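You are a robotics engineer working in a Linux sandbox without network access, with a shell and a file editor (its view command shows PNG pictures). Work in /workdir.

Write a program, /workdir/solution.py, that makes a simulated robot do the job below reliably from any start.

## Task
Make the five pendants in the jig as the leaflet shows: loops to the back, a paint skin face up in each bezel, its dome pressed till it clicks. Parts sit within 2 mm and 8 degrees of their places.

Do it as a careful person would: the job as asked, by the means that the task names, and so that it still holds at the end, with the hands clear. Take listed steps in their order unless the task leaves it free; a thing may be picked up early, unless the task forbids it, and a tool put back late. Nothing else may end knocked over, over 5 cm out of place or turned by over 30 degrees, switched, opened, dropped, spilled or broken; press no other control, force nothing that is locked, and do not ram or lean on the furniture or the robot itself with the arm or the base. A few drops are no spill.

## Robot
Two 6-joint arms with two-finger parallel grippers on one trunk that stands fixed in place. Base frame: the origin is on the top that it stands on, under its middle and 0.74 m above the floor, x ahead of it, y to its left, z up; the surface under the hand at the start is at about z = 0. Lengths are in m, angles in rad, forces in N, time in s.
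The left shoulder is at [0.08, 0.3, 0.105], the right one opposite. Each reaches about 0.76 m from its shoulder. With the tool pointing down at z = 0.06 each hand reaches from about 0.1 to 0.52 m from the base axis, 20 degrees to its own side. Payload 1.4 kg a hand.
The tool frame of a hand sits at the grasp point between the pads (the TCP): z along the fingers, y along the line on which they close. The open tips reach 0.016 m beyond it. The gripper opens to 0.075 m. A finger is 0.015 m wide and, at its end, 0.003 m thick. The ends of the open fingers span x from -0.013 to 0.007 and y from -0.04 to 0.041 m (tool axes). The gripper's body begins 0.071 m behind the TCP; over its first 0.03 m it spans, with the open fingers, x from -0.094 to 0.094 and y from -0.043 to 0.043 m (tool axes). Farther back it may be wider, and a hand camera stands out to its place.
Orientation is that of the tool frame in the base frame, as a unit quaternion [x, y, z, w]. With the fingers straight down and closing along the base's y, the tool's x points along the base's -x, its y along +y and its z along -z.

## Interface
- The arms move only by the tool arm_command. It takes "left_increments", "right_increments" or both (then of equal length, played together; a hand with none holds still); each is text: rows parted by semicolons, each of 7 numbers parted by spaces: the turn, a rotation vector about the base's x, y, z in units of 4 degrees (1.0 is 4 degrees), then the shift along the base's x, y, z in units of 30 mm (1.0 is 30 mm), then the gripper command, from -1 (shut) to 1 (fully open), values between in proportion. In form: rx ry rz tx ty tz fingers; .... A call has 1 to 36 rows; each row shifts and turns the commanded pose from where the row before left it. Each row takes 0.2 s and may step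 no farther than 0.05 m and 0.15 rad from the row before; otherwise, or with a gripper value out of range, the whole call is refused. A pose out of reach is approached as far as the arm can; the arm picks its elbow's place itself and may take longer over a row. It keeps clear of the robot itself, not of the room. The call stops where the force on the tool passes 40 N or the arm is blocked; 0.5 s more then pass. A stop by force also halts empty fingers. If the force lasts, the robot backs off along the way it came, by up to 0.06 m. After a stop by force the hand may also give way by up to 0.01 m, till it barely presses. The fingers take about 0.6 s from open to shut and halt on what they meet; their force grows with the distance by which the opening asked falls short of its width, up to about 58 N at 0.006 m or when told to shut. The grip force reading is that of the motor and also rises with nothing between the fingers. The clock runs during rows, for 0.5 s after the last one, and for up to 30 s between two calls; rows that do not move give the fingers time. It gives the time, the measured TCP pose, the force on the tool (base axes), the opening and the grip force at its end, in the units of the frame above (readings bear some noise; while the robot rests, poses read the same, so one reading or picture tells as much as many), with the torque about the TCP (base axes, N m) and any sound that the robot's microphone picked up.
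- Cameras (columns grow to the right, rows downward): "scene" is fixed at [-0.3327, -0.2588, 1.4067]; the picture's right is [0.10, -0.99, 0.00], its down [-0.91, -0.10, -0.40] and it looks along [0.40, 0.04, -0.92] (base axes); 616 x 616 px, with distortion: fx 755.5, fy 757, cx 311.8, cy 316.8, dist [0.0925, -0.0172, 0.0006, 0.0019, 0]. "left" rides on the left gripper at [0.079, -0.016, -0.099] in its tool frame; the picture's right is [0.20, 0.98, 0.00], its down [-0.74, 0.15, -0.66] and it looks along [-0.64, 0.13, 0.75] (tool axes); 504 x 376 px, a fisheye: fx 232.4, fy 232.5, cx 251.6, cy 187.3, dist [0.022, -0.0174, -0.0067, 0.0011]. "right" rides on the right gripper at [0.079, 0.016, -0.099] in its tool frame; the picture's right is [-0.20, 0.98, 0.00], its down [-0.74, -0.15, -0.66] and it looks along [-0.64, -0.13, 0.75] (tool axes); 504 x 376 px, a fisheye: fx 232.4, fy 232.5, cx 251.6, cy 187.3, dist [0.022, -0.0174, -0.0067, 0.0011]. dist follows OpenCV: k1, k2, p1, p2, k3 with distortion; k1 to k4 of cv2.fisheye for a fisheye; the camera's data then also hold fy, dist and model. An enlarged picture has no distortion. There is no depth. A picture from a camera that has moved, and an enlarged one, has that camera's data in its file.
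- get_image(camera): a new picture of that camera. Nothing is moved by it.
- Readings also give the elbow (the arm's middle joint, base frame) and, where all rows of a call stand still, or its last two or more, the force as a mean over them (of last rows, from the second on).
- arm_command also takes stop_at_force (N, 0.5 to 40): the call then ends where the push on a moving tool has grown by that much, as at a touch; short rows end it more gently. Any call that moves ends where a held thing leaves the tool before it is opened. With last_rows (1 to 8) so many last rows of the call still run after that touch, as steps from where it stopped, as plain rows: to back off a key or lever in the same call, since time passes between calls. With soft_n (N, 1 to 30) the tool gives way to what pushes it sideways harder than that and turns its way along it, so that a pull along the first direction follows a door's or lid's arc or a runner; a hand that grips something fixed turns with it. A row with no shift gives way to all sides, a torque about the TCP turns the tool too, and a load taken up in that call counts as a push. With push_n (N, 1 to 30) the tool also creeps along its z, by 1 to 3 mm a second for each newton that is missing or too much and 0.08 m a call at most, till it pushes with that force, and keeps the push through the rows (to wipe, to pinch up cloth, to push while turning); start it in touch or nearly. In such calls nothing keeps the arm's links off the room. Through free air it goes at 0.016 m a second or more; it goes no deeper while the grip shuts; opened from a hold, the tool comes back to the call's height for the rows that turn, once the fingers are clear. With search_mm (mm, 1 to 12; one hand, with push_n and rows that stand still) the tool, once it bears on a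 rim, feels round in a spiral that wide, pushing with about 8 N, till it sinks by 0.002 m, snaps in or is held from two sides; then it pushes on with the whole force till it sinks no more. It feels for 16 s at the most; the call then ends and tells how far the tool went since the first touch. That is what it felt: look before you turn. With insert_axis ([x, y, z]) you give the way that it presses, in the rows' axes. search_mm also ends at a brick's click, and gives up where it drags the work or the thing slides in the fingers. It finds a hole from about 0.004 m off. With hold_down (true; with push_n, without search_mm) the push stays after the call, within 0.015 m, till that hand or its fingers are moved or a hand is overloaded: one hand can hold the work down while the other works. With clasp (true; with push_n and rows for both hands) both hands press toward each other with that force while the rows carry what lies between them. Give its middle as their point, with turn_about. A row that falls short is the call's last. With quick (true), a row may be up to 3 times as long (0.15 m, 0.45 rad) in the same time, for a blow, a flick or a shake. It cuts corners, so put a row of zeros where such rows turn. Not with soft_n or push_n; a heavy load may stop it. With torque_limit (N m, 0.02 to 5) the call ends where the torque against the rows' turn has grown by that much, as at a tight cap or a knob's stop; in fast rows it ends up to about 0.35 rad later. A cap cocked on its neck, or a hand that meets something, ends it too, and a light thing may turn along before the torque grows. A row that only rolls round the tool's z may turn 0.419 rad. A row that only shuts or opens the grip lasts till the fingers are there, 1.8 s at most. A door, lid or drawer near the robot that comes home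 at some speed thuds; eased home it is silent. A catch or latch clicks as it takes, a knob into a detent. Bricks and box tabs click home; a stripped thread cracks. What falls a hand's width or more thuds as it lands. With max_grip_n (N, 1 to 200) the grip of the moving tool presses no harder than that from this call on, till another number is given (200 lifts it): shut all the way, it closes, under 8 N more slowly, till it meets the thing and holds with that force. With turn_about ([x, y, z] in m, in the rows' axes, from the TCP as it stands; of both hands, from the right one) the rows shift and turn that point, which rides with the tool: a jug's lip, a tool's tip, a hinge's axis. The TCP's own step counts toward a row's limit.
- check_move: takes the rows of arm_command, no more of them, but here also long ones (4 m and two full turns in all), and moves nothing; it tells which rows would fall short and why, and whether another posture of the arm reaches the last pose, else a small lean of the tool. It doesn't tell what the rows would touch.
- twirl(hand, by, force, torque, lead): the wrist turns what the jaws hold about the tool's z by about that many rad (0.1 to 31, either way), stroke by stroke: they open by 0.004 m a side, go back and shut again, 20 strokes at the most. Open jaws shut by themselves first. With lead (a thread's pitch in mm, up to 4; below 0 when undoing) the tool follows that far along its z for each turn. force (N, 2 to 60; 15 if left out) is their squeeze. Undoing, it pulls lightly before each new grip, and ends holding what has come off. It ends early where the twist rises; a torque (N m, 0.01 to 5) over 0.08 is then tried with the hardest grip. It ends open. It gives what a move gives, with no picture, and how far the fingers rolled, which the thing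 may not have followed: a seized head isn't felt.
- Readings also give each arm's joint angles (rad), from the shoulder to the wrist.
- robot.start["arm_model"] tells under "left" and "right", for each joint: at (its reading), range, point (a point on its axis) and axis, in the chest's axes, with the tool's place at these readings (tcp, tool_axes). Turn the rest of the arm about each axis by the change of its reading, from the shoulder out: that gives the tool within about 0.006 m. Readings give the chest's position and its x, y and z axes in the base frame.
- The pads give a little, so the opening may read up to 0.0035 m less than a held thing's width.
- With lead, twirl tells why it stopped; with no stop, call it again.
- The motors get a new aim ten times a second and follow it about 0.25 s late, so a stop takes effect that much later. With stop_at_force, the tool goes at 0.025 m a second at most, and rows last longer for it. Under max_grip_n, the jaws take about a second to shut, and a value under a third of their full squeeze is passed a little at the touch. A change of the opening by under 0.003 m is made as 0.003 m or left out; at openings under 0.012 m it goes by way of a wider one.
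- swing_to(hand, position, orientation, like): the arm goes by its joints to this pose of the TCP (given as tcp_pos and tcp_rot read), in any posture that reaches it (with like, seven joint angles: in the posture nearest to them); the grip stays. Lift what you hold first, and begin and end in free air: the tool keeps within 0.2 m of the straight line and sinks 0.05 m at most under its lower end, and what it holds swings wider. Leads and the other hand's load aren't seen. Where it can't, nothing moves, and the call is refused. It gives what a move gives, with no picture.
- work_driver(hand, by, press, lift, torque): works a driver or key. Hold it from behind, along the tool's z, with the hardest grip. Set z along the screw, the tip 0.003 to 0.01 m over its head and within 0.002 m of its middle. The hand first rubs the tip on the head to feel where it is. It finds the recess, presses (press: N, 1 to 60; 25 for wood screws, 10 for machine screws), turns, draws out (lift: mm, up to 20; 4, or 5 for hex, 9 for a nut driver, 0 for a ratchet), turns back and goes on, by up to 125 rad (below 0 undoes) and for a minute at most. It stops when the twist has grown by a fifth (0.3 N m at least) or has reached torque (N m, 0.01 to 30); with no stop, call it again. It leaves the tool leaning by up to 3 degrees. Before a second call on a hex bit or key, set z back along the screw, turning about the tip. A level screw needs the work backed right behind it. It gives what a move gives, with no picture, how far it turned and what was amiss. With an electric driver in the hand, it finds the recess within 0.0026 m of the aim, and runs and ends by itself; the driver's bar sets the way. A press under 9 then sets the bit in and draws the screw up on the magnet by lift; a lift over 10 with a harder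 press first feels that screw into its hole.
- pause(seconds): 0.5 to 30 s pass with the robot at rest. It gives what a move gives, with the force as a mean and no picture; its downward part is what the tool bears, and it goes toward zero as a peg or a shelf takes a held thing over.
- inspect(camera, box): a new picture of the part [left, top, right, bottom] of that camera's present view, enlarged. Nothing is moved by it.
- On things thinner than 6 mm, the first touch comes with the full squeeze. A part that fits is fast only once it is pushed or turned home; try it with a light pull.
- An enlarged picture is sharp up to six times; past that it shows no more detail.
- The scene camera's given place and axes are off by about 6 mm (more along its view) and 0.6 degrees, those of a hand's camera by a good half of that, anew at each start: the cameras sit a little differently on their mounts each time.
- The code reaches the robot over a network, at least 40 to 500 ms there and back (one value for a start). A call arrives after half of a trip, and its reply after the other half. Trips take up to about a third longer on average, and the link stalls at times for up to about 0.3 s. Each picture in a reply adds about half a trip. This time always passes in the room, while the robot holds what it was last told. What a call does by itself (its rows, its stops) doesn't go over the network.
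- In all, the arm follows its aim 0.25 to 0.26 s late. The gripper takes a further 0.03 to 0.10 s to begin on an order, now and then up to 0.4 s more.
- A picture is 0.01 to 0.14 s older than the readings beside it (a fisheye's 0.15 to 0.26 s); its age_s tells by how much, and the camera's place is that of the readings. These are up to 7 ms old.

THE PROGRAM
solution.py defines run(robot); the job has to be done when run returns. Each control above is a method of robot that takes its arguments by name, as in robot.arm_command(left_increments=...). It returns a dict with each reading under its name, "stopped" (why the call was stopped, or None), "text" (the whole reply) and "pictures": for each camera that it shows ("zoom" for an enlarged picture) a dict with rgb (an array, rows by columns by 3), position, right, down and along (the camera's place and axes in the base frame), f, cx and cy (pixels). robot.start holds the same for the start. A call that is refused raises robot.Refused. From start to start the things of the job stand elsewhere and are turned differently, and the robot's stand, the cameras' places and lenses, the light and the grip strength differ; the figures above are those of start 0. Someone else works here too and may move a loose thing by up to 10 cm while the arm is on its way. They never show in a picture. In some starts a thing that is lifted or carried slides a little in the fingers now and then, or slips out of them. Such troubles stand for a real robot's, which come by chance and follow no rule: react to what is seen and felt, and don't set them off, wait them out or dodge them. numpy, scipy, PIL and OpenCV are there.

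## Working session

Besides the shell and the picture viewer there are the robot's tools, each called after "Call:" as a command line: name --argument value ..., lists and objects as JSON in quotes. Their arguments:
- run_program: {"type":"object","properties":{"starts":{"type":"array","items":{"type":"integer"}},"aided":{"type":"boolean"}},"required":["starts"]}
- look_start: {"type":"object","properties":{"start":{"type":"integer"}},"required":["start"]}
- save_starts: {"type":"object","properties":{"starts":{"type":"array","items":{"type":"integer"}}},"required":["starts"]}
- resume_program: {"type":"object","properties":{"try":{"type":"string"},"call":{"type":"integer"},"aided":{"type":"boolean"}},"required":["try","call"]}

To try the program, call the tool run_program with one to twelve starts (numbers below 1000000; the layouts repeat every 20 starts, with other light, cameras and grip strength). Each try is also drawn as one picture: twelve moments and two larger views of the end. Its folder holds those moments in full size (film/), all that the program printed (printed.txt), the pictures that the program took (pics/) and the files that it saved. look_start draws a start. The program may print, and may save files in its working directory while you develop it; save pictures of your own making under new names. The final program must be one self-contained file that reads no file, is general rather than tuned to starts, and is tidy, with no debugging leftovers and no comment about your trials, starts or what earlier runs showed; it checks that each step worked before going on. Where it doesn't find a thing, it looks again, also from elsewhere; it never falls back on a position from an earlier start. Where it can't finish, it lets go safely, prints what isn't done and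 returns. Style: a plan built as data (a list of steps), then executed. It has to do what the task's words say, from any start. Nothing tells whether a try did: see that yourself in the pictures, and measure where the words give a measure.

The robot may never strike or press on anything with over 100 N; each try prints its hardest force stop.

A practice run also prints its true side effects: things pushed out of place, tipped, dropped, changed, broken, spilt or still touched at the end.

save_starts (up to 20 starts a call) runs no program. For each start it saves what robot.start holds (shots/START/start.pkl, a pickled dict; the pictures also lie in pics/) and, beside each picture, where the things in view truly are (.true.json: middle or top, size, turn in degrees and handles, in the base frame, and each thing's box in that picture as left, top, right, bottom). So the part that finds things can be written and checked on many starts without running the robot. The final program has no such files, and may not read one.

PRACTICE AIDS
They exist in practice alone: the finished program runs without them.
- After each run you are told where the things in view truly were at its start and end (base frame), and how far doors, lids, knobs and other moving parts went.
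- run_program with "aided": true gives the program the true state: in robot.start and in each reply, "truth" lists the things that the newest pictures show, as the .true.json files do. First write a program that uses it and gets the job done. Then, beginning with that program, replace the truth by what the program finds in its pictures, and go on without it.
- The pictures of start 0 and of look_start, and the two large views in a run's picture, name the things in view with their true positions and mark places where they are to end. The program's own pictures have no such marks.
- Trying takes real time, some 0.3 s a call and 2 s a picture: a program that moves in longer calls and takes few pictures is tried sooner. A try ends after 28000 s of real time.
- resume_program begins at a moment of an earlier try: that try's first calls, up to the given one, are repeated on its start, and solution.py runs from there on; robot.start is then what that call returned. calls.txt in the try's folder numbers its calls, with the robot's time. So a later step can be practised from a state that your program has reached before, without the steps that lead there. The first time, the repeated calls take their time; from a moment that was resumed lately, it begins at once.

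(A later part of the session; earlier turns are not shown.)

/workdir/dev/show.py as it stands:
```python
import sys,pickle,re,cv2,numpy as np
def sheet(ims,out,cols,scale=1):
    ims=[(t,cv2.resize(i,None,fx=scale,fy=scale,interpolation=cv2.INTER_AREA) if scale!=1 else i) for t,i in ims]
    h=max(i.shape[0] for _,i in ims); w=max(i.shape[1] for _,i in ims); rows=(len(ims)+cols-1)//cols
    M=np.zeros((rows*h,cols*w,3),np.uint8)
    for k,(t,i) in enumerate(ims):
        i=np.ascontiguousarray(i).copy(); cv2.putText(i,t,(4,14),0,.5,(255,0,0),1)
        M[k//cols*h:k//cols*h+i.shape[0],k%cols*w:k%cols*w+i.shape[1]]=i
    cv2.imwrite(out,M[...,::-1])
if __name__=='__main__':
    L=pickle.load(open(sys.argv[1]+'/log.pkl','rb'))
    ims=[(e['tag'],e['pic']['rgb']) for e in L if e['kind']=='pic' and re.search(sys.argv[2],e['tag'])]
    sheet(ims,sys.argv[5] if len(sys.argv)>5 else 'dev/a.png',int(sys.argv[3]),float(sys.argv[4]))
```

```bash
cd /workdir; cat src/f_work.py
```

```text
# ------------------------------------------------------------------ getting about

HOVER = 25 * MM


def leaning(degrees):
    """A lean of the hand about the line on which it closes; above zero its body goes away from the camera."""
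    return twist([-degrees * DEG, 0, 0, 0, 0, 0])


def within(hand, goal, across, height):
    """Whether the hand is at a goal; the limits also hold for the rim of a part between its fingers."""
    miss = untwist(inv(goal) @ hand)
    shift = (hand - goal)[:3, 3]
    return (np.linalg.norm(shift[:2]) < across and abs(miss[2]) * 20 * MM < across
            and abs(shift[2]) < height and np.linalg.norm(miss[:2]) * 20 * MM < height)


class Scout(Bench):
    """Moves the arms, one at a time, and finds things."""

    def __init__(self, robot):
        super().__init__(robot)
        self.away = set(self.arms)      # the arms that are not parked
        self.reach = {}

    def park(self, arm):
        if arm in self.away:
            arm.open_to(FULL_OPENING)
            arm.travel(arm.station(0, 0.22, 0.12))
            self.away.remove(arm)

    def make_room(self, arm):
        for other in self.arms:
            if other is not arm:
                self.park(other)

    def use(self, arm):
        """Gets an arm ready for work: the other one is parked, and its camera knows the fingertips."""
        self.make_room(arm)
        self.away.add(arm)
        for bearing, radius, z in ((0, 0.22, 0.12), (0, 0.3, 0.09), (40, 0.3, 0.09), (20, 0.2, 0.07),
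                                   (55, 0.2, 0.07), (-20, 0.28, 0.12), (60, 0.3, 0.14)):
            if not arm.knows_tips:
                arm.open_to(FULL_OPENING)
                arm.travel(arm.station(arm.inward * bearing * DEG, radius, z))
                arm.find_tips()
        if not arm.knows_tips:
            raise Trouble(f"the {arm.side} camera cannot make out its fingertips")

    def reaches(self, arm, hand):
        """Whether an arm can work at a pose; near its foot or the mast, the robot itself is asked."""
        if arm.radius(hand) > 0.6 or arm.margin(hand) < 0.09 or arm.margin(raised(hand, HOVER)) < 0.05:
            return False
        if arm.radius(hand) > 0.2 and np.linalg.norm(hand[:2, 3]) > 0.2:
            return True
        key = (arm, *np.round(hand[:3, :3].ravel() * 50), *np.round(hand[:3, 3] / (2 * MM)))
        if key not in self.reach:
            self.make_room(arm)
            inward = pose(*(5 * MM * unit(arm.foot - hand[:2, 3])), -3 * MM) @ hand
            self.reach[key] = arm.clear([raised(hand, HOVER + arm.RISE)]
                                        + [inward @ pose(yaw=turn * DEG) for turn in (4, -4)])
        return self.reach[key]

    def steer(self, arm, goal, look, across, height):
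        """Lowers the hand onto goal() and looks, again and again, till it is truly there."""
        for attempt in range(9):
            arm.lower(goal())
            look()
            slack = 1 + 0.15 * max(attempt - 2, 0)
            if within(arm.hand, goal(), slack * across, slack * height):
                return
        raise Trouble(f"the {arm.side} hand does not settle where it should")

    def lookouts(self):
        """Moves the hands from one high view to the next; gives each arm as it arrives."""
        for bearing, radius in ((0, 0.22), (50, 0.22), (-50, 0.24), (25, 0.3), (-80, 0.26), (60, 0.33)):
            for arm in self.arms[::-1]:
                goal = arm.station(arm.inward * bearing * DEG, radius, 0.12)
                work_there = any(fixture.place is not None and apart(fixture.place, goal) < 0.3
                                 for fixture in self.fixtures)
                if bearing >= 0 or work_there:
                    self.make_room(arm)
                    self.away.add(arm)
                    arm.travel(goal)
                    yield arm

    def survey(self):
        """Finds the jig, the boards and such parts as the scene camera shows."""
        def unseen():
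            return [fixture for fixture in self.fixtures if fixture.place is None]

        def notice(picture, x, y):
            for fixture in unseen():
                self.notice_fixture(picture, fixture, pose(x, y, 0, -np.pi / 2), 0.2)

        self.make_room(None)
        lookouts = self.lookouts()
        while unseen():
            for y in (-0.42, -0.14, 0.14, 0.42):
                if unseen():
                    notice(self.scene_view(pose(0.23, y), 0.33), 0.23, y)
            if unseen():
                arm = next(lookouts, None)
                if arm is None:
                    raise Trouble(f"the {unseen()[0].name} is nowhere to be seen")
                notice(arm.view(ring(levelled(arm.hand, 0), 0.3)), *arm.hand[:2, 3])
        for board in self.boards:
            self.notice_parts(self.scene_view(board.place, 0.17), board.place, 0.13, [POST_TOP])

    def hand_view(self, spot):
        """A picture of a spot from the hand that is nearer to it."""
        arm = min(self.arms, key=lambda arm: arm.radius(spot))
        self.use(arm)
        arm.open_to(FULL_OPENING)
        arm.travel(arm.station(np.clip(arm.bearing(spot), -1.4, 1.4), np.clip(arm.radius(spot) + 0.03, 0.2, 0.35), 0.1))
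        place = spot.copy()
        fixture = self.nearest_fixture(spot)
        if fixture.distance(spot) < 40 * MM:
            self.register(arm, fixture)
        return arm.view(ring(levelled(place, 0), 0.12))

    def search(self, part):
        """Looks for a missing part: where it is likely and then all over, from the scene and from the hands."""
        self.make_room(None)
        for board in self.boards:
            self.notice_fixture(self.scene_view(board.place, 0.28), board, board.place, 0.12)
        likely = [part.place] if part.on else [board.place @ pose(x) for board in self.boards for x in (-0.07, 0.07)]
        ys = [fixture.place[1, 3] for fixture in self.fixtures]
        all_over = sorted((pose(x, y) for x in (0.13, 0.3) for y in np.arange(min(ys) - 0.15, max(ys) + 0.24, 0.17)),
                          key=lambda spot: min(apart(spot, place) for place in likely))
        for spots, by_hand in ((likely, False), (likely, True), (all_over, False), (all_over, True)):
            for spot in spots:
                if by_hand:
                    self.notice_parts(self.hand_view(spot), spot, 0.09, [POST_TOP, BOARD_TOP / 2])
                else:
                    self.make_room(None)
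                    self.notice_parts(self.scene_view(spot, 0.16), spot, 0.11, [BOARD_TOP])
                if not part.missing:
                    return
        self.misleading.clear()
        raise Trouble(f"the {part.name} is nowhere to be seen")


# ------------------------------------------------------------------ handling the parts

# For each kind, in metres.  tips, highest: how far above its underside the fingertips take it, as a rule
# and at the most.  barrier: how far above its seat the fence or rim round it ends.  drop: how far above
# its seat it is let go at the least.  across: how well it has to be centred for that.
Handling = namedtuple("Handling", "tips highest barrier drop across")
HANDLING = {"bezel": Handling(4.5 * MM, 7.0 * MM, FENCE_HEIGHT, 1.2 * MM, 0.7 * MM),
            "skin": Handling(0.6 * MM, 1.7 * MM, RIM - FLOOR, 1.0 * MM, 0.6 * MM),
            "dome": Handling(4.0 * MM, 5.5 * MM, RIM - FLOOR - HEIGHTS["skin"], 3.8 * MM, 0.6 * MM)}
SPARE = 7 * MM      # between an open finger and the part

# How a part is carried: the hand's pose in the part's frame, the part's turn against where it is
# to rest, and that resting place: a post of a board or, where post is None, its seat.
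Carry = namedtuple("Carry", "arm grip spin fixture post")


def tip_corners(hand, opening):
    return apply(hand, [(x * opening / 2, y * TIP_HALF_WIDTH, 0) for x in (-1, 1) for y in (-1, 1)])


class Worker(Scout):
    """Carries out the steps."""

    def __init__(self, robot):
        super().__init__(robot)
        self.carry = None
        self.width = 0.0        # of the part in the hand

    # Choosing how to carry

    def grip_on(self, part, place, turn, lean):
        """The grip on a part that keeps the fingers off what stands round it, or None."""
        handling, width = HANDLING[part.kind], part.width(turn)
        grip = pose(z=handling.tips, yaw=turn) @ leaning(lean)
        x, y, z = apply(inv(place @ grip), self.obstacles(part)).T
        above = np.maximum(z, 0)
        in_the_way = ((np.abs(x) > width / 2 - 2 * MM) & (np.abs(x) < width / 2 + SPARE + 5 * MM + 0.2 * above)
                      & (y > -7.5 * MM) & (y < 7.5 * MM + 0.87 * above))
        lift = max([0, *(z[in_the_way] + 0.8 * MM)]
                   + [self.floor(pose(*corner)) - corner[2] - 1.0 * MM
                      for corner in tip_corners(place @ grip, width + 2 * SPARE)])
        return raised(grip, lift) if handling.tips + lift <= handling.highest else None

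    def way(self, part, start, end, leans):
        """The best arm, grip and spin that take a part from one pose to another, or None."""
        if part.shape is not ROUND:
            turns = np.array([0, 180] if part.kind == "bezel" else [0, 90, 180, -90]) * DEG
        elif part.kind == "bezel":      # the fingers keep off the loop
            turns = np.add.outer([0, 180], np.arange(-45, 46, 15)).ravel() * DEG
        else:
            turns = np.arange(0, 360, 15) * DEG

        def cost(place, turn):
            return abs(wrap(yaw_of(place) + turn + np.pi / 2)) / np.pi

        @cache
        def grip(turn, lean):
            return self.grip_on(part, start, turn, lean)

        @cache
        def possible(arm, at_end, turn, lean):
            hand = (end if at_end else start) @ pose(z=HANDLING[part.kind].tips, yaw=turn) @ leaning(lean)
            return self.reaches(arm, hand)

        options = [(abs(lean) / 10 + cost(start, first) + cost(end, second) + 0.3 * (arm not in self.away)
                    + 0.3 * abs(np.sin(second)) * (part.kind == "bezel"), arm, lean, first, second)
                   for arm, lean, first, second in product(self.arms, leans, turns, turns)
                   if part.period == 0 or abs(wrap(first - second, part.period)) < 1e-6]
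        for _, arm, lean, first, second in sorted(options, key=lambda option: option[0]):
            ends = [(False, first), (True, second)][::1 if arm.radius(start) > arm.radius(end) else -1]
            if grip(first, lean) is not None and all(possible(arm, *at, lean) for at in ends):
                return arm, grip(first, lean), second - first
        return None

    def choose(self, part):
        """How to carry a part: straight to its seat if that can be done, else to an empty post."""
        slight = (0, -6, -12, 8) if part.kind == "skin" else (0, -6, -12, 8, 16)
        seat = self.seat(part)
        if way := self.way(part, part.place, seat, slight):
            return Carry(*way, self.jig, None)
        empty = [(board, post) for board, post in self.posts()
                 if all(apart(other.place, board.place @ post) > 55 * MM for other in self.known())]
        empty.sort(key=lambda spot: apart(spot[0].place @ spot[1], seat))
        for leans, turn, (board, post) in product(((0,), slight, (-18, 16, 22, 28)), (0, 75, -75), empty):
            post = post @ pose(yaw=turn * DEG - np.pi / 2 - yaw_of(board.place))
            if self.way(part, board.place @ post, seat, slight):
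                if way := self.way(part, part.place, board.place @ post, leans):
                    return Carry(*way, board, post)
        raise Trouble(f"no arm can bring the {part.name} to its place")

    def stance(self, place, turns):
        """An arm that can work at a pose with one of these turns, and the hand's pose against it."""
        for lean, arm, turn in product((0, -6, -12, 8), sorted(self.arms, key=lambda arm: arm not in self.away), turns):
            hand = pose(yaw=turn * DEG) @ leaning(lean)
            if self.reaches(arm, place @ hand):
                self.use(arm)
                return arm, hand
        raise Trouble("no arm reaches the nest")

    # Picking

    def sight(self, arm, part, sigma, radius, levels=()):
        """Measures a part that lies under the hand."""
        picture = arm.view(part.solid(radius / MM + 3))
        self.mask(picture, [other for other in self.contents(part) if other.kind == "dome"])
        if not self.locate(picture, part, sigma, radius, levels):
            self.misleading.append((part.model, part.place))
            self.lose(part)
            raise Trouble(f"the {part.name} is not where it was")

    def approach(self, arm, part, grip):
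        """Brings the open hand over a part and measures it afresh."""
        self.use(arm)
        arm.open_to(part.width(yaw_of(grip)) + 2 * SPARE)
        goal = part.place @ grip
        arm.lower(raised(goal, max(HOVER, arm.SAFE_HEIGHT - goal[2, 3])))
        fixture = self.nearest_fixture(part.place)
        if fixture.distance(part.place) < 40 * MM:
            self.register(arm, fixture)
        self.sight(arm, part, (1, 10, 10, 1.5), 24 * MM, LEVELS)

    def pick(self, arm, part, grip):
        def look():
            self.sight(arm, part, (0.7, 3, 3, 1.5), 5 * MM)

        self.width = part.width(yaw_of(grip))
        arm.open_to(self.width + 2 * SPARE)
        above = max(other.solid()[:, 2].max() for other in [part, *self.contents(part)]) + 4 * MM
        above -= (part.place @ grip)[2, 3]
        self.steer(arm, lambda: raised(part.place @ grip, above), look, 3 * MM, 3 * MM)
        self.steer(arm, lambda: part.place @ grip, look, 1.2 * MM, 0.9 * MM)
        arm.grip()
        part.set(part.place, arm)
        part.local[0, 3] = 0
        part.done.clear()
        arm.rise(HOVER + 5 * MM)
        self.check_grip(arm, part)
        if not self.locate(arm.view(part.solid(8)), part, (1.5, 3, 1.5, 0.8), 5 * MM):
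            raise Trouble(f"the {part.name} cannot be made out in the hand")

    def fetch(self, part):
        """Finds a part and picks it up in a grip that suits where it goes next."""
        if part.missing:
            self.search(part)
        self.carry = self.choose(part)
        for _ in range(3):
            tried = self.carry
            self.approach(tried.arm, part, tried.grip)
            self.carry = self.choose(part)
            if self.carry.arm is tried.arm and abs(yaw_of(inv(tried.arm.hand) @ part.place @ self.carry.grip)) < 20 * DEG:
                return self.pick(tried.arm, part, self.carry.grip)
        raise Trouble(f"no grip suits the {part.name}")

    def check_grip(self, arm, part):
        if arm.opening < self.width - 8 * MM:
            self.lose(part)
            raise Trouble(f"the {part.name} has slipped out of the hand")

    def follow(self, picture, part):
        """Measures a held part again if it has slid in the fingers."""
        if (fit(picture, part.model, part.place, spread(0.1, 0.1, 0.1, 0.05), 0.4 * MM).support < 0.68
                and not self.locate(picture, part, (3, 3, 2, 1), 7 * MM, sure=0.68)):
            raise Trouble(f"the {part.name} cannot be made out in the hand")

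    # Placing

    def look_at_nest(self, arm, part):
        """Measures the hand against the nest and against the bezel in it; gives the picture."""
        picture = self.view_nest(arm, part)
        bezel, bare = self.bezel(part), picture.hidden.copy()
        if part is not bezel:
            self.mask(picture, [other for other in self.known(bezel) + self.contents(bezel)
                                if other.on is not bezel or other.kind == "dome"])
            if not self.locate(picture, bezel, (0.2, 1, 0.5, 0.1), 3 * MM, sure=LIKELY):
                raise Trouble(f"the {bezel.name} cannot be made out in its nest")
            picture.hidden = bare
        return picture

    def put(self, part):
        """Carries the held part to its seat or post and lets go of it there."""
        arm, _, spin, fixture, post = self.carry
        handling = HANDLING[part.kind]
        barrier, least = (handling.barrier, handling.drop) if post is None else (0, 1.2 * MM)

        def rest():
            return (self.seat(part) if post is None else fixture.place @ post) @ pose(yaw=spin)

        def goal(height=None):
            if height is None:
                height = max(least, barrier + 0.8 * MM - tip_corners(inv(part.local), self.width)[:, 2].min())
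            return raised(rest(), height) @ inv(part.local)

        def look(widely=False):
            self.check_grip(arm, part)
            if widely or post is not None:
                self.follow(arm.view(part.solid(8)), part)
                if not self.register(arm, fixture):
                    raise Trouble(f"the {arm.side} hand cannot make out the {fixture.name}")
            else:
                self.follow(self.look_at_nest(arm, part), part)
            if tilt_of(goal()) > 35 * DEG or arm.margin(goal()) < 0.03:
                raise Trouble(f"the {part.name} sits too far askew in the hand")

        arm.lower(goal(barrier + 20 * MM))
        look(widely=True)
        self.steer(arm, lambda: goal(barrier + 6 * MM), look, 1.5 * MM, 2.5 * MM)
        self.steer(arm, goal, look, handling.across if post is None else 1.5 * MM, 0.9 * MM)
        part.set(rest(), fixture)
        self.let_go(arm)

    def let_go(self, arm):
        arm.grip(arm.opening + 12 * MM)
        arm.rise(HOVER)

    def set_aside(self, part):
        """Lays the held part down on a free spot of the table."""
        arm = part.on
        spots = [arm.station(bearing * DEG, radius, 0) for bearing in range(-85, 86, 5)
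                 for radius in (0.2, 0.23, 0.26, 0.29, 0.32, 0.35)]
        free = [spot for spot in spots
                if spot[0, 3] < self.jig.place[0, 3] + 0.08 and np.linalg.norm(spot[:2, 3]) > 0.2
                and all(apart(other.place, spot) > 70 * MM for other in self.known(part))]
        spot = max(free, key=lambda spot: min(self.nearest_fixture(spot).distance(spot), 45 * MM)
                   - 0.01 * apart(spot, self.jig.place))
        low = apply(inv(arm.hand), part.solid())[:, 2].min()
        for height in (10 * MM, 1 * MM):
            arm.lower(raised(spot, height - min(low, 0)))
        part.set(levelled(part.place, 0), self.nearest_fixture(spot))
        self.bezel(part).done.clear()
        self.let_go(arm)

    # Checking and mending

    def visit(self, part):
        """Brings an open hand over a part's nest; gives its arm."""
        place = levelled(self.seat(self.bezel(part))) @ pose(z=RIM)
        arm, hand = self.stance(place, (0, 30, -30))
        arm.open_to(55 * MM)
        arm.lower(raised(place @ hand, HOVER))
        if not self.register(arm, self.jig):
            raise Trouble(f"the {arm.side} hand cannot make out the jig")
        return arm

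    def is_seated(self, arm, part, slack=1.0):
        """Looks whether a part lies in its seat, and notes where it is."""
        picture = self.look_at_nest(arm, part)
        bezel, seat = self.bezel(part), self.seat(part)
        if part.kind == "skin" and self.lies_flat(picture, part):
            part.set(seat, bezel)
            part.missing = False
            return True
        self.mask(picture, [other for other in self.contents(part) if other.kind == "dome"])
        part.set(levelled(part.place, seat[2, 3] + (2 * MM if part.kind == "dome" else 0)), self.jig)
        part.missing = not self.locate(picture, part, (3, 3, 2, 1.5), 20 * MM, [JIG_TOP + RIM], sure=0.7)
        miss = inv(seat) @ part.place
        turn = abs(wrap(yaw_of(miss), part.period)) if part.period else 0
        across, turned, aslant, high = SEATED[part.kind]
        if (part.missing or part.kind == "skin" or np.linalg.norm(miss[:2, 3]) > min(slack * across, 2.2 * MM)
                or turn > slack * turned or tilt_of(miss) > aslant or miss[2, 3] > high):
            return False
        part.set(part.place if part is not bezel else levelled(part.place), self.jig if part is bezel else bezel)
        return True

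    def tuck(self, part, turns):
        """Closes the fingers on a part just above its bezel's rim, so that an edge resting there slips in."""
        def rim():
            return self.bezel(part).place @ pose(z=RIM + 1.4 * MM)

        arm, hand = self.stance(rim(), turns)
        width = part.width(yaw_of(hand))
        arm.open_to(width + 22 * MM)
        arm.lower(raised(rim() @ hand, HOVER))
        self.register(arm, self.jig)
        for height, across, up in ((14 * MM, 3 * MM, 3 * MM), (0, 0.7 * MM, 0.6 * MM)):
            self.steer(arm, lambda: raised(rim() @ hand, height), lambda: self.look_at_nest(arm, part), across, up)
        arm.grip(width + 0.5 * MM)
        self.let_go(arm)
        return arm

    def settles(self, arm, part, slack):
        """Whether a part that was let go at its nest is seated, if need be after tucking it in."""
        if self.is_seated(arm, part, slack):
            return True
        for turns in ((0,), (90, -90)):
            if part.kind == "bezel" or (not part.missing and apart(part.place, self.seat(part)) > 8 * MM):
                break
            if self.is_seated(self.tuck(part, turns), part, slack):
                return True
        return False

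    def back_off(self):
        """Takes the hands straight up out of the work."""
        for arm in self.away:
            arm.play([raised(arm.aim, max(arm.CARRY_HEIGHT - arm.hand[2, 3], 0))] * 3)

    def clear_away(self):
        """Puts down what is still held and parks the hands."""
        try:
            if self.held():
                self.set_aside(self.held())
            self.make_room(None)
        except Trouble as trouble:
            print(f"The hands are not parked: {trouble}.")

    # The steps

    def seat_part(self, part, attempt):
        """Brings a part into its seat, by way of a post if need be."""
        slack = 1 + 0.15 * attempt
        if part.on is not None and part is not self.held() and apart(part.place, self.seat(part)) < 30 * MM:
            if self.settles(self.visit(part), part, slack):
                return
        for _ in range(3):
            if part is not self.held():
                self.fetch(part)
            self.put(part)
            if self.carry.post is None and self.settles(self.carry.arm, part, slack):
                return
            if self.carry.post is None:
                break
        raise Trouble(f"the {part.name} did not come to rest in its seat")

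    def press(self, dome, attempt):
        """Presses a dome with the shut fingertips till it clicks."""
        def top():
            return levelled(self.seat(dome)) @ pose(z=HEIGHTS["dome"] + 7 * MM)

        if attempt:
            self.tuck(dome, (0,) if attempt % 2 else (90, -90))
        arm, hand = self.stance(top(), (0, 30, -30))
        arm.grip()
        arm.lower(raised(top() @ hand, 12 * MM))
        self.look_at_nest(arm, dome)
        self.steer(arm, lambda: top() @ hand, lambda: self.look_at_nest(arm, dome), 1.2 * MM, 2.5 * MM)
        heard = arm.push_down(36 if attempt else 28)
        arm.rise(HOVER)
        if not re.search("snap|click", heard):
            raise Trouble(f"the {dome.name} did not click")

    def check(self, bezel, attempt):
        """Looks whether a finished pendant still sits well in its nest."""
        if not self.is_seated(self.visit(bezel), bezel, 1.2 + 0.15 * attempt):
            bezel.done.clear()
            raise Trouble(f"the {bezel.name} has shifted in its nest")


# How far from its seat a part may lie: across, turned, aslant and too high.
SEATED = {"bezel": (1.2 * MM, 4 * DEG, 4 * DEG, 1.8 * MM),
          "skin": (0, 0, 0, 0),
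          "dome": (1.7 * MM, 4 * DEG, 8 * DEG, 5 * MM)}
```

```bash
cd /workdir/dev; cat lib.py replay.py v.py rec.py build.py; ls ../runs/016_start3 | head -20
```

```text
import sys,glob,pickle,json,time,os; sys.path.insert(0,'/workdir/dev')
for _f in sorted(glob.glob('/workdir/src/*.py')): exec(compile(open(_f).read(),_f,'exec'))
from show import sheet
def draw(p,items,k=1,mask=True):
    im=p.rgb.copy()
    if mask: im[p.hidden>0]=im[p.hidden>0]*[.8,.8,1]+[0,0,30]
    im=cv2.resize(np.clip(im,0,255).astype(np.uint8),None,fx=k,fy=k,interpolation=cv2.INTER_CUBIC)
    for n,(m,T) in enumerate(items):
        for u in seen_edges(p,m,T)[1]: cv2.circle(im,tuple(((u+.5)*k).astype(int).tolist()),0 if k<2 else 1,[(0,255,255),(255,0,0),(0,255,0),(255,0,255)][n%4],-1)
    return im
def six(T): d=untwist(T); return '[%5.1f %5.1f %5.1f | %6.2f %6.2f %6.2f]'%(*(d[:3]/DEG),*(d[3:]/MM))
def load(run):
    run=glob.glob(f'/workdir/runs/{run}*')[0] if not os.path.isdir(run) else run
    R=pickle.load(open(run+'/rec.pkl','rb'))
    for n,k,r in R['log']:
        if isinstance(r,dict):
            for p in r['pictures'].values(): p['rgb']=cv2.imdecode(p['rgb'],1)
    return R
def pics(R): return [(i,k['camera'],list(r['pictures'].values())[0]) for i,(n,k,r) in enumerate(R['log']) if isinstance(r,dict) and r['pictures']]
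import zlib
def raw(run): return pickle.load(open(glob.glob(f'/workdir/runs/{run}*')[0]+'/rec.pkl','rb'))
def picture_of(R,i,t=None):
    d=dict(list(R['log'][i][2]['pictures'].values())[0]); d['rgb']=cv2.imdecode(d['rgb'],1); p=Picture(d)
    if t: p.camera=t['camera']; p.hidden=np.frombuffer(zlib.decompress(t['hidden']),np.uint8).reshape(p.hidden.shape).copy()
    return p
def fits(run): return pickle.load(open(f'/tmp/tr_{run}.pkl','rb'))
SH={'ro':ROUND,'ov':OVAL,'sq':SQUARE}
"""python3 replay.py RUN [from to] [new]: replays a run; prints a trace; TR holds fits."""
import lib
from lib import *
class End(BaseException): pass
class Replay:
    class Refused(Exception): pass
    def __init__(s,R): s.start=R['start']; s.log=R['log']; s.i=0; s.warned=False
    def __getattr__(s,n):
        def call(**k):
            if s.i>=len(s.log): raise End('log ended')
            m,kk,r=s.log[s.i]
            if m!=n: raise End(f'diverged at {s.i}: {n} vs {m}')
            s.i+=1
            if isinstance(r,str): raise s.Refused(r)
            return dict(r,pictures={c:dict(p,rgb=cv2.imdecode(p['rgb'],1)) for c,p in r['pictures'].items()})
        return call
def replay(run,lo=0,hi=10**9,new=False,quiet=False,hook=None):
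    R=raw(run); rob=Replay(R); G={'__name__':'sol'}
    import types; mod=types.ModuleType('sol'); sys.modules['sol']=mod; G=mod.__dict__
    exec(compile(''.join(open(f).read() for f in sorted(glob.glob('/workdir/src/*.py'))) if new else R['source'],'sol','exec'),G)
    TR=[]; ctx={}
    def say(*a):
        if lo<=rob.i-1<=hi and not quiet: print(rob.i-1,*a)
    G['print']=lambda *a,**k: print(rob.i-1,'PRINT',*a) if not quiet else None
    def mname(m):
        for k in G['HEIGHTS']:
            for s in ('ROUND','OVAL','SQUARE'):
                if m is G['part_model'](k,G[s]): return s.lower()[:2]+'-'+k
        return next((n for n,v in G.items() if v is m),'other')
    f0=G['fit']
    def fit_(p,m,guess,sigma,reach,start=None,**k):
        f=f0(p,m,guess,sigma,reach,start,**k); who=sys._getframe(1).f_code.co_name; who2=sys._getframe(2).f_code.co_name
        if who=='tries': who='measure'; who2=sys._getframe(3).f_code.co_name
        TR.append(dict(i=rob.i-1,camera=p.camera,hidden=zlib.compress(p.hidden.tobytes(),1),name=mname(m),guess=guess,pose=f.pose,support=f.support,count=f.count,who=who,who2=who2,sigma=sigma))
        if who not in ('notice_parts','<genexpr>','notice_fixture'): say('   fit',mname(m),'%.2f/%d'%(f.support,f.count),six(inv(guess)@f.pose),who if who!='measure' else who2)
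        return f
    G['fit']=fit_
    A=G['Arm']; l0=A.lower
    def lower(s,goal,*a,**k):
        l0(s,goal,*a,**k); say('lower',s.side[0],(goal[:3,3]*1000).round(1),six(inv(goal)@s.hand),'lag',(s.lag*1000).round(0).astype(int))
    A.lower=lower
    w0=G['within']
    def within(h,g,*a):
        r=w0(h,g,*a); say('within',six(inv(g)@h),r); return r
    G['within']=within
    p0=A.play
    def play(s,poses,**k):
        r=p0(s,poses,**k); extra=[l for l in r['text'].split('\n') if not re.match(r'(time_s|left_|right_|chest|\w+ joints allow)',l)]
        if extra or k: say('play',k,'w %.1f'%(s.opening*1000),'F',r[s.side+'_contact_force'],'z %.1f'%(s.hand[2,3]*1000),r['stopped'],' | '.join(extra)[:200])
        return r
    A.play=play
    W=G['Worker']
    for n in ('approach','pick','put','is_seated','search','tuck','set_aside','visit'):
        if hasattr(W,n):
            def mk(n,f):
                def g(s,*a,**k):
                    ctx['w']=s; say('==',n,*[getattr(x,'name',getattr(x,'side','')) if not isinstance(x,np.ndarray) else six(x) for x in a]); r=f(s,*a,**k)
                    if n=='is_seated': say('   ->',r,six(inv(s.seat(a[1]))@a[1].place))
                    return r
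                return g
            setattr(W,n,mk(n,getattr(W,n)))
    if hook: hook(G,rob)
    try: G['run'](rob)
    except End as e: print('END',e)
    return TR,G,ctx,R
if __name__=='__main__':
    a=sys.argv[1:]; new='new' in a; sh=[x for x in a if x.startswith('s=')]; a=[x for x in a if x!='new' and not x.startswith('s=')]
    TR,G,ctx,R=replay(a[0],*map(int,a[1:3]),new=new)
    pickle.dump(TR,open('/tmp/tr_%s.pkl'%a[0],'wb'))
"""v.py RUN i,j,.. [cols scale]: pictures of these calls with the best fits saved by replay.py"""
from lib import *
run=sys.argv[1]; idx=[int(x) for x in sys.argv[2].split(',')]; cols=int(sys.argv[3]) if sys.argv[3:] else 4; scale=float(sys.argv[4]) if sys.argv[4:] else .75
R=pickle.load(open(glob.glob(f'/workdir/runs/{run}*')[0]+'/rec.pkl','rb')); TR=pickle.load(open(f'/tmp/tr_{run}.pkl','rb')) if os.path.exists(f'/tmp/tr_{run}.pkl') else []
S={'ro':ROUND,'ov':OVAL,'sq':SQUARE}; ims=[]
for i in idx:
    d=dict(list(R['log'][i][2]['pictures'].values())[0]); d['rgb']=cv2.imdecode(d['rgb'],1); p=Picture(d); im=d['rgb'].copy(); best={}
    for t in TR:
        if t['i']==i and t['name'][2]=='-' and t['support']>best.get(t['name'],{'support':0})['support']+.04: best[t['name']]=t
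    for n,t in enumerate(best.values()):
        p.camera=t['camera']; p.hidden=np.frombuffer(zlib.decompress(t['hidden']),np.uint8).reshape(p.hidden.shape)
        if 'raw' not in sys.argv:
          for u in seen_edges(p,part_model(t['name'][3:],S[t['name'][:2]]),t['pose'])[1]: cv2.circle(im,tuple((u+.5).astype(int).tolist()),1,[(0,255,255),(255,0,0),(0,255,0)][n%3],-1)
    ims.append((str(i),im))
sheet(ims,'/workdir/dev/a.png',cols,scale)


# ---- dev recorder
import pickle as _pickle, traceback as _tb, time as _time
class _Rec:
    def __init__(s,robot):
        s._r=robot; s.start=robot.start; s.Refused=robot.Refused; s.log=[]
    def __getattr__(s,n):
        f=getattr(s._r,n)
        def call(**k):
            try: r=f(**k)
            except Exception as e: s.log.append((n,k,e.__class__.__name__+str(e))); raise
            q=dict(r); q['pictures']={c:{a:(b if a!='rgb' else cv2.imencode('.png',np.ascontiguousarray(b),[16,1])[1]) for a,b in p.items()} for c,p in r.get('pictures',{}).items()}
            s.log.append((n,k,q)); return r
        return call
_run=run
def run(robot):
    rec=_Rec(robot)
    try: _run(rec)
    except Exception: print(_tb.format_exc()[-900:])
    finally: _pickle.dump(dict(start=dict(robot.start),log=rec.log,source=_SOURCE),open('rec.pkl','wb'))
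import sys,glob
src=''.join(open(f).read() for f in sorted(glob.glob('/workdir/src/*.py')))
if sys.argv[1:]==['final']: out=src
else:
    for f in sys.argv[1:]: src+='\n'+open(f).read()
    out=src+'\n_SOURCE=%r\n'%src+open('/workdir/dev/rec.py').read()
compile(out,'solution','exec'); open('/workdir/solution.py','w').write(out); print(len(src.splitlines()),'lines')
calls.txt
film
film.png
pics
printed.txt
rec.pkl
solution.py
```

```bash
cd /workdir; grep -n "==\|PRINT\|->" /tmp/t3.txt | cut -c1-150 | head -90
```

```text
1:6 == approach left silver round bezel [  0.0   0.0   0.0 |   0.00   0.00   4.50]
5:12 == pick left silver round bezel [  0.0   0.0   0.0 |   0.00   0.00   4.50]
28:19 == put silver round bezel
53:35 == is_seated left silver round bezel 
56:36    -> True [  0.0   0.0   0.4 |  -0.18  -0.24  -0.32]
57:37 == approach left gold round bezel [  0.0   0.0   0.0 |   0.00   0.00   4.50]
61:42 == pick left gold round bezel [  0.0   0.0   0.0 |   0.00   0.00   4.50]
70:49 == put gold round bezel
83:59 == is_seated left gold round bezel 
86:60    -> True [  0.0   0.0   0.6 |   0.22   0.15  -0.59]
87:61 == approach left silver square bezel [  0.0   0.0   0.0 |   0.00   0.00   4.50]
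91:66 == pick left silver square bezel [  0.0   0.0   0.0 |   0.00   0.00   4.50]
102:73 == put silver square bezel
128:89 == is_seated left silver square bezel 
131:90    -> True [  0.0   0.0  -0.1 |   0.15   0.24  -0.56]
132:139 == approach left gold square bezel [-22.0   0.0   0.0 |   0.00   0.00   4.50]
136:178 == pick left gold square bezel [-22.0   0.0   0.0 |   0.00   0.00   4.50]
145:185 == put gold square bezel
158:197 == approach left gold square bezel [  0.0   0.0   0.0 |   0.00   0.00   4.50]
162:200 == pick left gold square bezel [  0.0   0.0   0.0 |   0.00   0.00   4.50]
171:207 == put gold square bezel
200:225 == is_seated left gold square bezel 
203:226    -> True [  0.0   0.0   0.4 |   0.28  -0.18  -0.59]
204:231 == approach left copper oval bezel [-16.0   0.0   0.0 |   0.00   0.00   4.50]
208:240 == pick left copper oval bezel [-16.0   0.0   0.0 |   0.00   0.00   4.50]
220:249 == put copper oval bezel
241:263 == is_seated left copper oval bezel 
244:264    -> True [  0.0   0.0  -0.4 |  -0.09  -0.04  -0.25]
245:264 == approach right pink round skin [  0.0   0.0   0.0 |   0.00   0.00   0.60]
249:271 == pick right pink round skin [  0.0   0.0   0.0 |   0.00   0.00   0.60]
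258:278 == put pink round skin
278:290 == is_seated right pink round skin 
281:291    -> True [ -0.0  -0.0  -0.0 |   0.00   0.00   0.00]
282:291 == approach left purple square skin [  0.0   0.0   0.0 |   0.00   0.00   0.60]
286:296 == pick left purple square skin [  0.0   0.0   0.0 |   0.00   0.00   0.60]
295:303 == put purple square skin
320:317 == is_seated left purple square skin 
323:318    -> True [ -0.0   0.0   0.0 |   0.00   0.00   0.00]
324:318 == approach left green oval skin [  0.0   0.0   0.0 |   0.00   0.00   0.60]
328:322 == pick left green oval skin [  0.0   0.0   0.0 |   0.00   0.00   0.60]
337:329 == put green oval skin
352:339 == is_seated left green oval skin 
355:340    -> True [  0.0   0.0   0.0 |  -0.00  -0.00  -0.00]
356:340 == approach left blue round skin [  0.0   0.0   0.0 |   0.00   0.00   0.60]
360:344 == pick left blue round skin [  0.0   0.0   0.0 |   0.00   0.00   0.60]
369:351 == put blue round skin
389:363 == is_seated left blue round skin 
393:364    -> False [  0.3  -0.1   1.0 |   0.22  -1.45   5.82]
394:364 == tuck blue round skin 
423:381 == is_seated left blue round skin 
427:382    -> False [ -1.4   0.1   1.0 |  -0.27   0.13   0.10]
428:382 == tuck blue round skin 
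453:393 == is_seated right blue round skin 
456:394    -> True [ -0.0   0.0  -0.0 |  -0.00  -0.00   0.00]
457:394 == search orange square skin
458:398 == approach right orange square skin [  0.0   0.0   0.0 |   0.00   0.00   0.80]
463:401 == pick right orange square skin [  0.0   0.0   0.0 |   0.00   0.00   0.60]
472:408 == put orange square skin
487:418 == is_seated right orange square skin 
491:419    -> False [  0.3   0.1  -0.1 |  -0.10  -1.36   5.51]
492:419 == tuck orange square skin 
529:434 == is_seated right orange square skin 
533:435    -> False [ -2.2   0.5   0.5 |   0.43   0.68  -0.21]
534:435 == tuck orange square skin 
563:453 == is_seated right orange square skin 
567:454    -> False [  0.3   1.0   0.7 |   1.28  -0.38   5.44]
568:454 PRINT To seat the orange square skin: the orange square skin did not come to rest in its seat.
569:455 == visit orange square skin
572:458 == is_seated right orange square skin 
576:459    -> False [  3.3   1.5   0.5 |   0.50   0.50   2.38]
577:459 == tuck orange square skin 
618:476 == is_seated right orange square skin 
622:477    -> False [  3.0   1.6   0.5 |   0.41   0.11   2.94]
623:477 == tuck orange square skin 
660:499 == is_seated right orange square skin 
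664:500    -> False [ -0.2   4.3   1.2 |  -0.12  -0.56   3.47]
665:539 PRINT To seat the orange square skin: no arm can bring the orange square skin to its place.
666:539 == visit orange square skin
669:542 == is_seated left orange square skin 
673:543    -> False [  1.7   1.6   0.2 |   0.32  -1.61   6.06]
674:543 == tuck orange square skin 
695:556 == is_seated left orange square skin 
700:557    -> False [  0.5   0.8   0.1 |   0.15  -1.53   5.81]
701:557 == tuck orange square skin 
750:586 == is_seated right orange square skin 
754:587    -> False [  0.4   0.5   0.8 |   1.17  -0.42   5.36]
755:587 PRINT To seat the orange square skin: no arm can bring the orange square skin to its place.
756:588 == visit orange square skin
771:591 == is_seated right orange square skin 
775:592    -> False [  0.5  -0.2  -0.1 |  -0.04  -1.23   5.37]
```

```bash
cd /workdir; grep  "==\|PRINT\|->" /tmp/t3.txt | cut -c1-150 | sed -n '90,175p'; cat runs/016_start3/printed.txt | tail -30
```

```text
592    -> False [  0.5  -0.2  -0.1 |  -0.04  -1.23   5.37]
592 == tuck orange square skin 
609 == is_seated right orange square skin 
610    -> False [  0.8   0.0  -0.1 |  -0.10  -1.21   5.21]
610 == tuck orange square skin 
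630 == is_seated right orange square skin 
631    -> False [  0.2   2.4   1.1 |  -0.08  -0.45   3.20]
631 PRINT To seat the orange square skin: no arm can bring the orange square skin to its place.
632 == visit orange square skin
635 == is_seated right orange square skin 
636    -> False [  0.4   0.0  -0.1 |  -0.07  -1.23   5.29]
636 == tuck orange square skin 
653 == is_seated right orange square skin 
654    -> False [  0.9   0.2  -0.1 |  -0.10  -1.22   5.17]
654 == tuck orange square skin 
676 == is_seated right orange square skin 
677    -> False [  0.2   0.4   0.9 |   0.92  -0.25   4.88]
677 PRINT To seat the orange square skin: no arm can bring the orange square skin to its place.
678 == visit orange square skin
681 == is_seated right orange square skin 
682    -> True [  0.0  -0.0  -0.0 |   0.00   0.00   0.00]
683 == approach right clear square dome [  0.0   0.0   0.0 |   0.00   0.00   4.00]
688 == pick right clear square dome [  0.0   0.0   0.0 |   0.00   0.00   4.00]
695 == put clear square dome
719 PRINT To seat the clear square dome: the right hand does not settle where it should.
720 == put clear square dome
745 == is_seated right clear square dome 
746    -> True [  2.3  -1.2  -0.2 |   0.26   1.64  -1.89]
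754 PRINT To press the clear square dome: the clear square dome did not click.
755 == search clear square dome
765 == approach right clear square dome [  0.0   0.0   0.0 |   0.00   0.00   4.00]
769 PRINT To seat the clear square dome: the clear square dome is not where it was.
775 == approach right clear round dome [  0.0   0.0 -30.0 |   0.00   0.00   4.00]
782 == pick right clear round dome [  0.0   0.0 -15.0 |   0.00   0.00   4.00]
795 == put clear round dome
817 == is_seated right clear round dome 
818    -> True [  0.5  -3.3  15.2 |   0.20  -0.98   2.48]
825 == search clear oval dome
838 == approach right clear oval dome [  0.0   0.0   0.0 |   0.00   0.00   4.00]
842 == pick right clear oval dome [  0.0   0.0   0.0 |   0.00   0.00   4.00]
851 == put clear oval dome
861 == is_seated right clear oval dome 
862    -> True [  1.4  -0.7   3.3 |   0.16  -0.58   2.55]
870 == approach right clear round dome [  0.0   0.0   0.0 |   0.00   0.00   4.00]
875 == pick right clear round dome [  0.0   0.0   0.0 |   0.00   0.00   4.00]
884 == put clear round dome
896 == is_seated right clear round dome 
897    -> True [  2.2  -1.8  -0.2 |   0.54  -0.33   1.33]
904 == tuck clear square dome 
925 PRINT To press the clear square dome: the clear square dome did not click.
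928 == approach right clear square dome [  0.0   0.0 -90.0 |   0.00   0.00   4.00]
934 == pick right clear square dome [  0.0   0.0 -90.0 |   0.00   0.00   4.00]
945 == put clear square dome
955 == is_seated right clear square dome 
956    -> False [ -0.4   0.6  89.7 |  -0.10  -2.20   3.15]
956 == tuck clear square dome 
971 == is_seated right clear square dome 
972    -> True [ -1.3  -0.7  89.2 |  -0.12  -1.76   1.72]
979 == tuck clear square dome 
1005 PRINT To press the clear square dome: the clear square dome did not click.
1006 == tuck clear square dome 
1022 PRINT To press the clear square dome: the clear square dome did not click.
1023 == tuck clear square dome 
1051 PRINT To press the clear square dome: the clear square dome did not click.
1052 == tuck clear square dome 
1074 PRINT To press the clear square dome: the clear square dome did not click.
1075 == tuck clear square dome 
1103 PRINT To press the clear square dome: the clear square dome did not click.
1104 == visit silver round bezel
1107 == is_seated right silver round bezel 
1108    -> True [  0.0   0.0  -1.8 |   0.27  -0.42  -0.20]
1108 == visit gold round bezel
1111 == is_seated right gold round bezel 
1112    -> True [  0.0   0.0  -0.6 |   0.08  -1.17  -0.05]
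1112 == visit gold square bezel
1115 == is_seated right gold square bezel 
1116    -> True [  0.0   0.0   0.1 |   0.09  -0.82   0.00]
1116 == visit copper oval bezel
1119 == is_seated right copper oval bezel 
1120    -> False [ -7.1   3.3  -1.0 |  -0.55  -1.92  -0.07]
1120 PRINT To check the copper oval bezel: the copper oval bezel has shifted in its nest.
1121 == visit copper oval bezel
1123 == is_seated right copper oval bezel 
1124    -> True [  0.0   0.0  -0.4 |   0.46  -1.03   0.44]
1124 == visit copper oval bezel
1126 == is_seated right copper oval bezel 
To seat the orange square skin: the orange square skin did not come to rest in its seat.
To seat the orange square skin: no arm can bring the orange square skin to its place.
To seat the orange square skin: no arm can bring the orange square skin to its place.
To seat the orange square skin: no arm can bring the orange square skin to its place.
To seat the orange square skin: no arm can bring the orange square skin to its place.
To seat the clear square dome: the right hand does not settle where it should.
To press the clear square dome: the clear square dome did not click.
To seat the clear square dome: the clear square dome is not where it was.
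To press the clear square dome: the clear square dome did not click.
To press the clear square dome: the clear square dome did not click.
To press the clear square dome: the clear square dome did not click.
To press the clear square dome: the clear square dome did not click.
To press the clear square dome: the clear square dome did not click.
To press the clear square dome: the clear square dome did not click.
To check the copper oval bezel: the copper oval bezel has shifted in its nest.
Not done: press the clear square dome.
Not done: check the silver square bezel.
```

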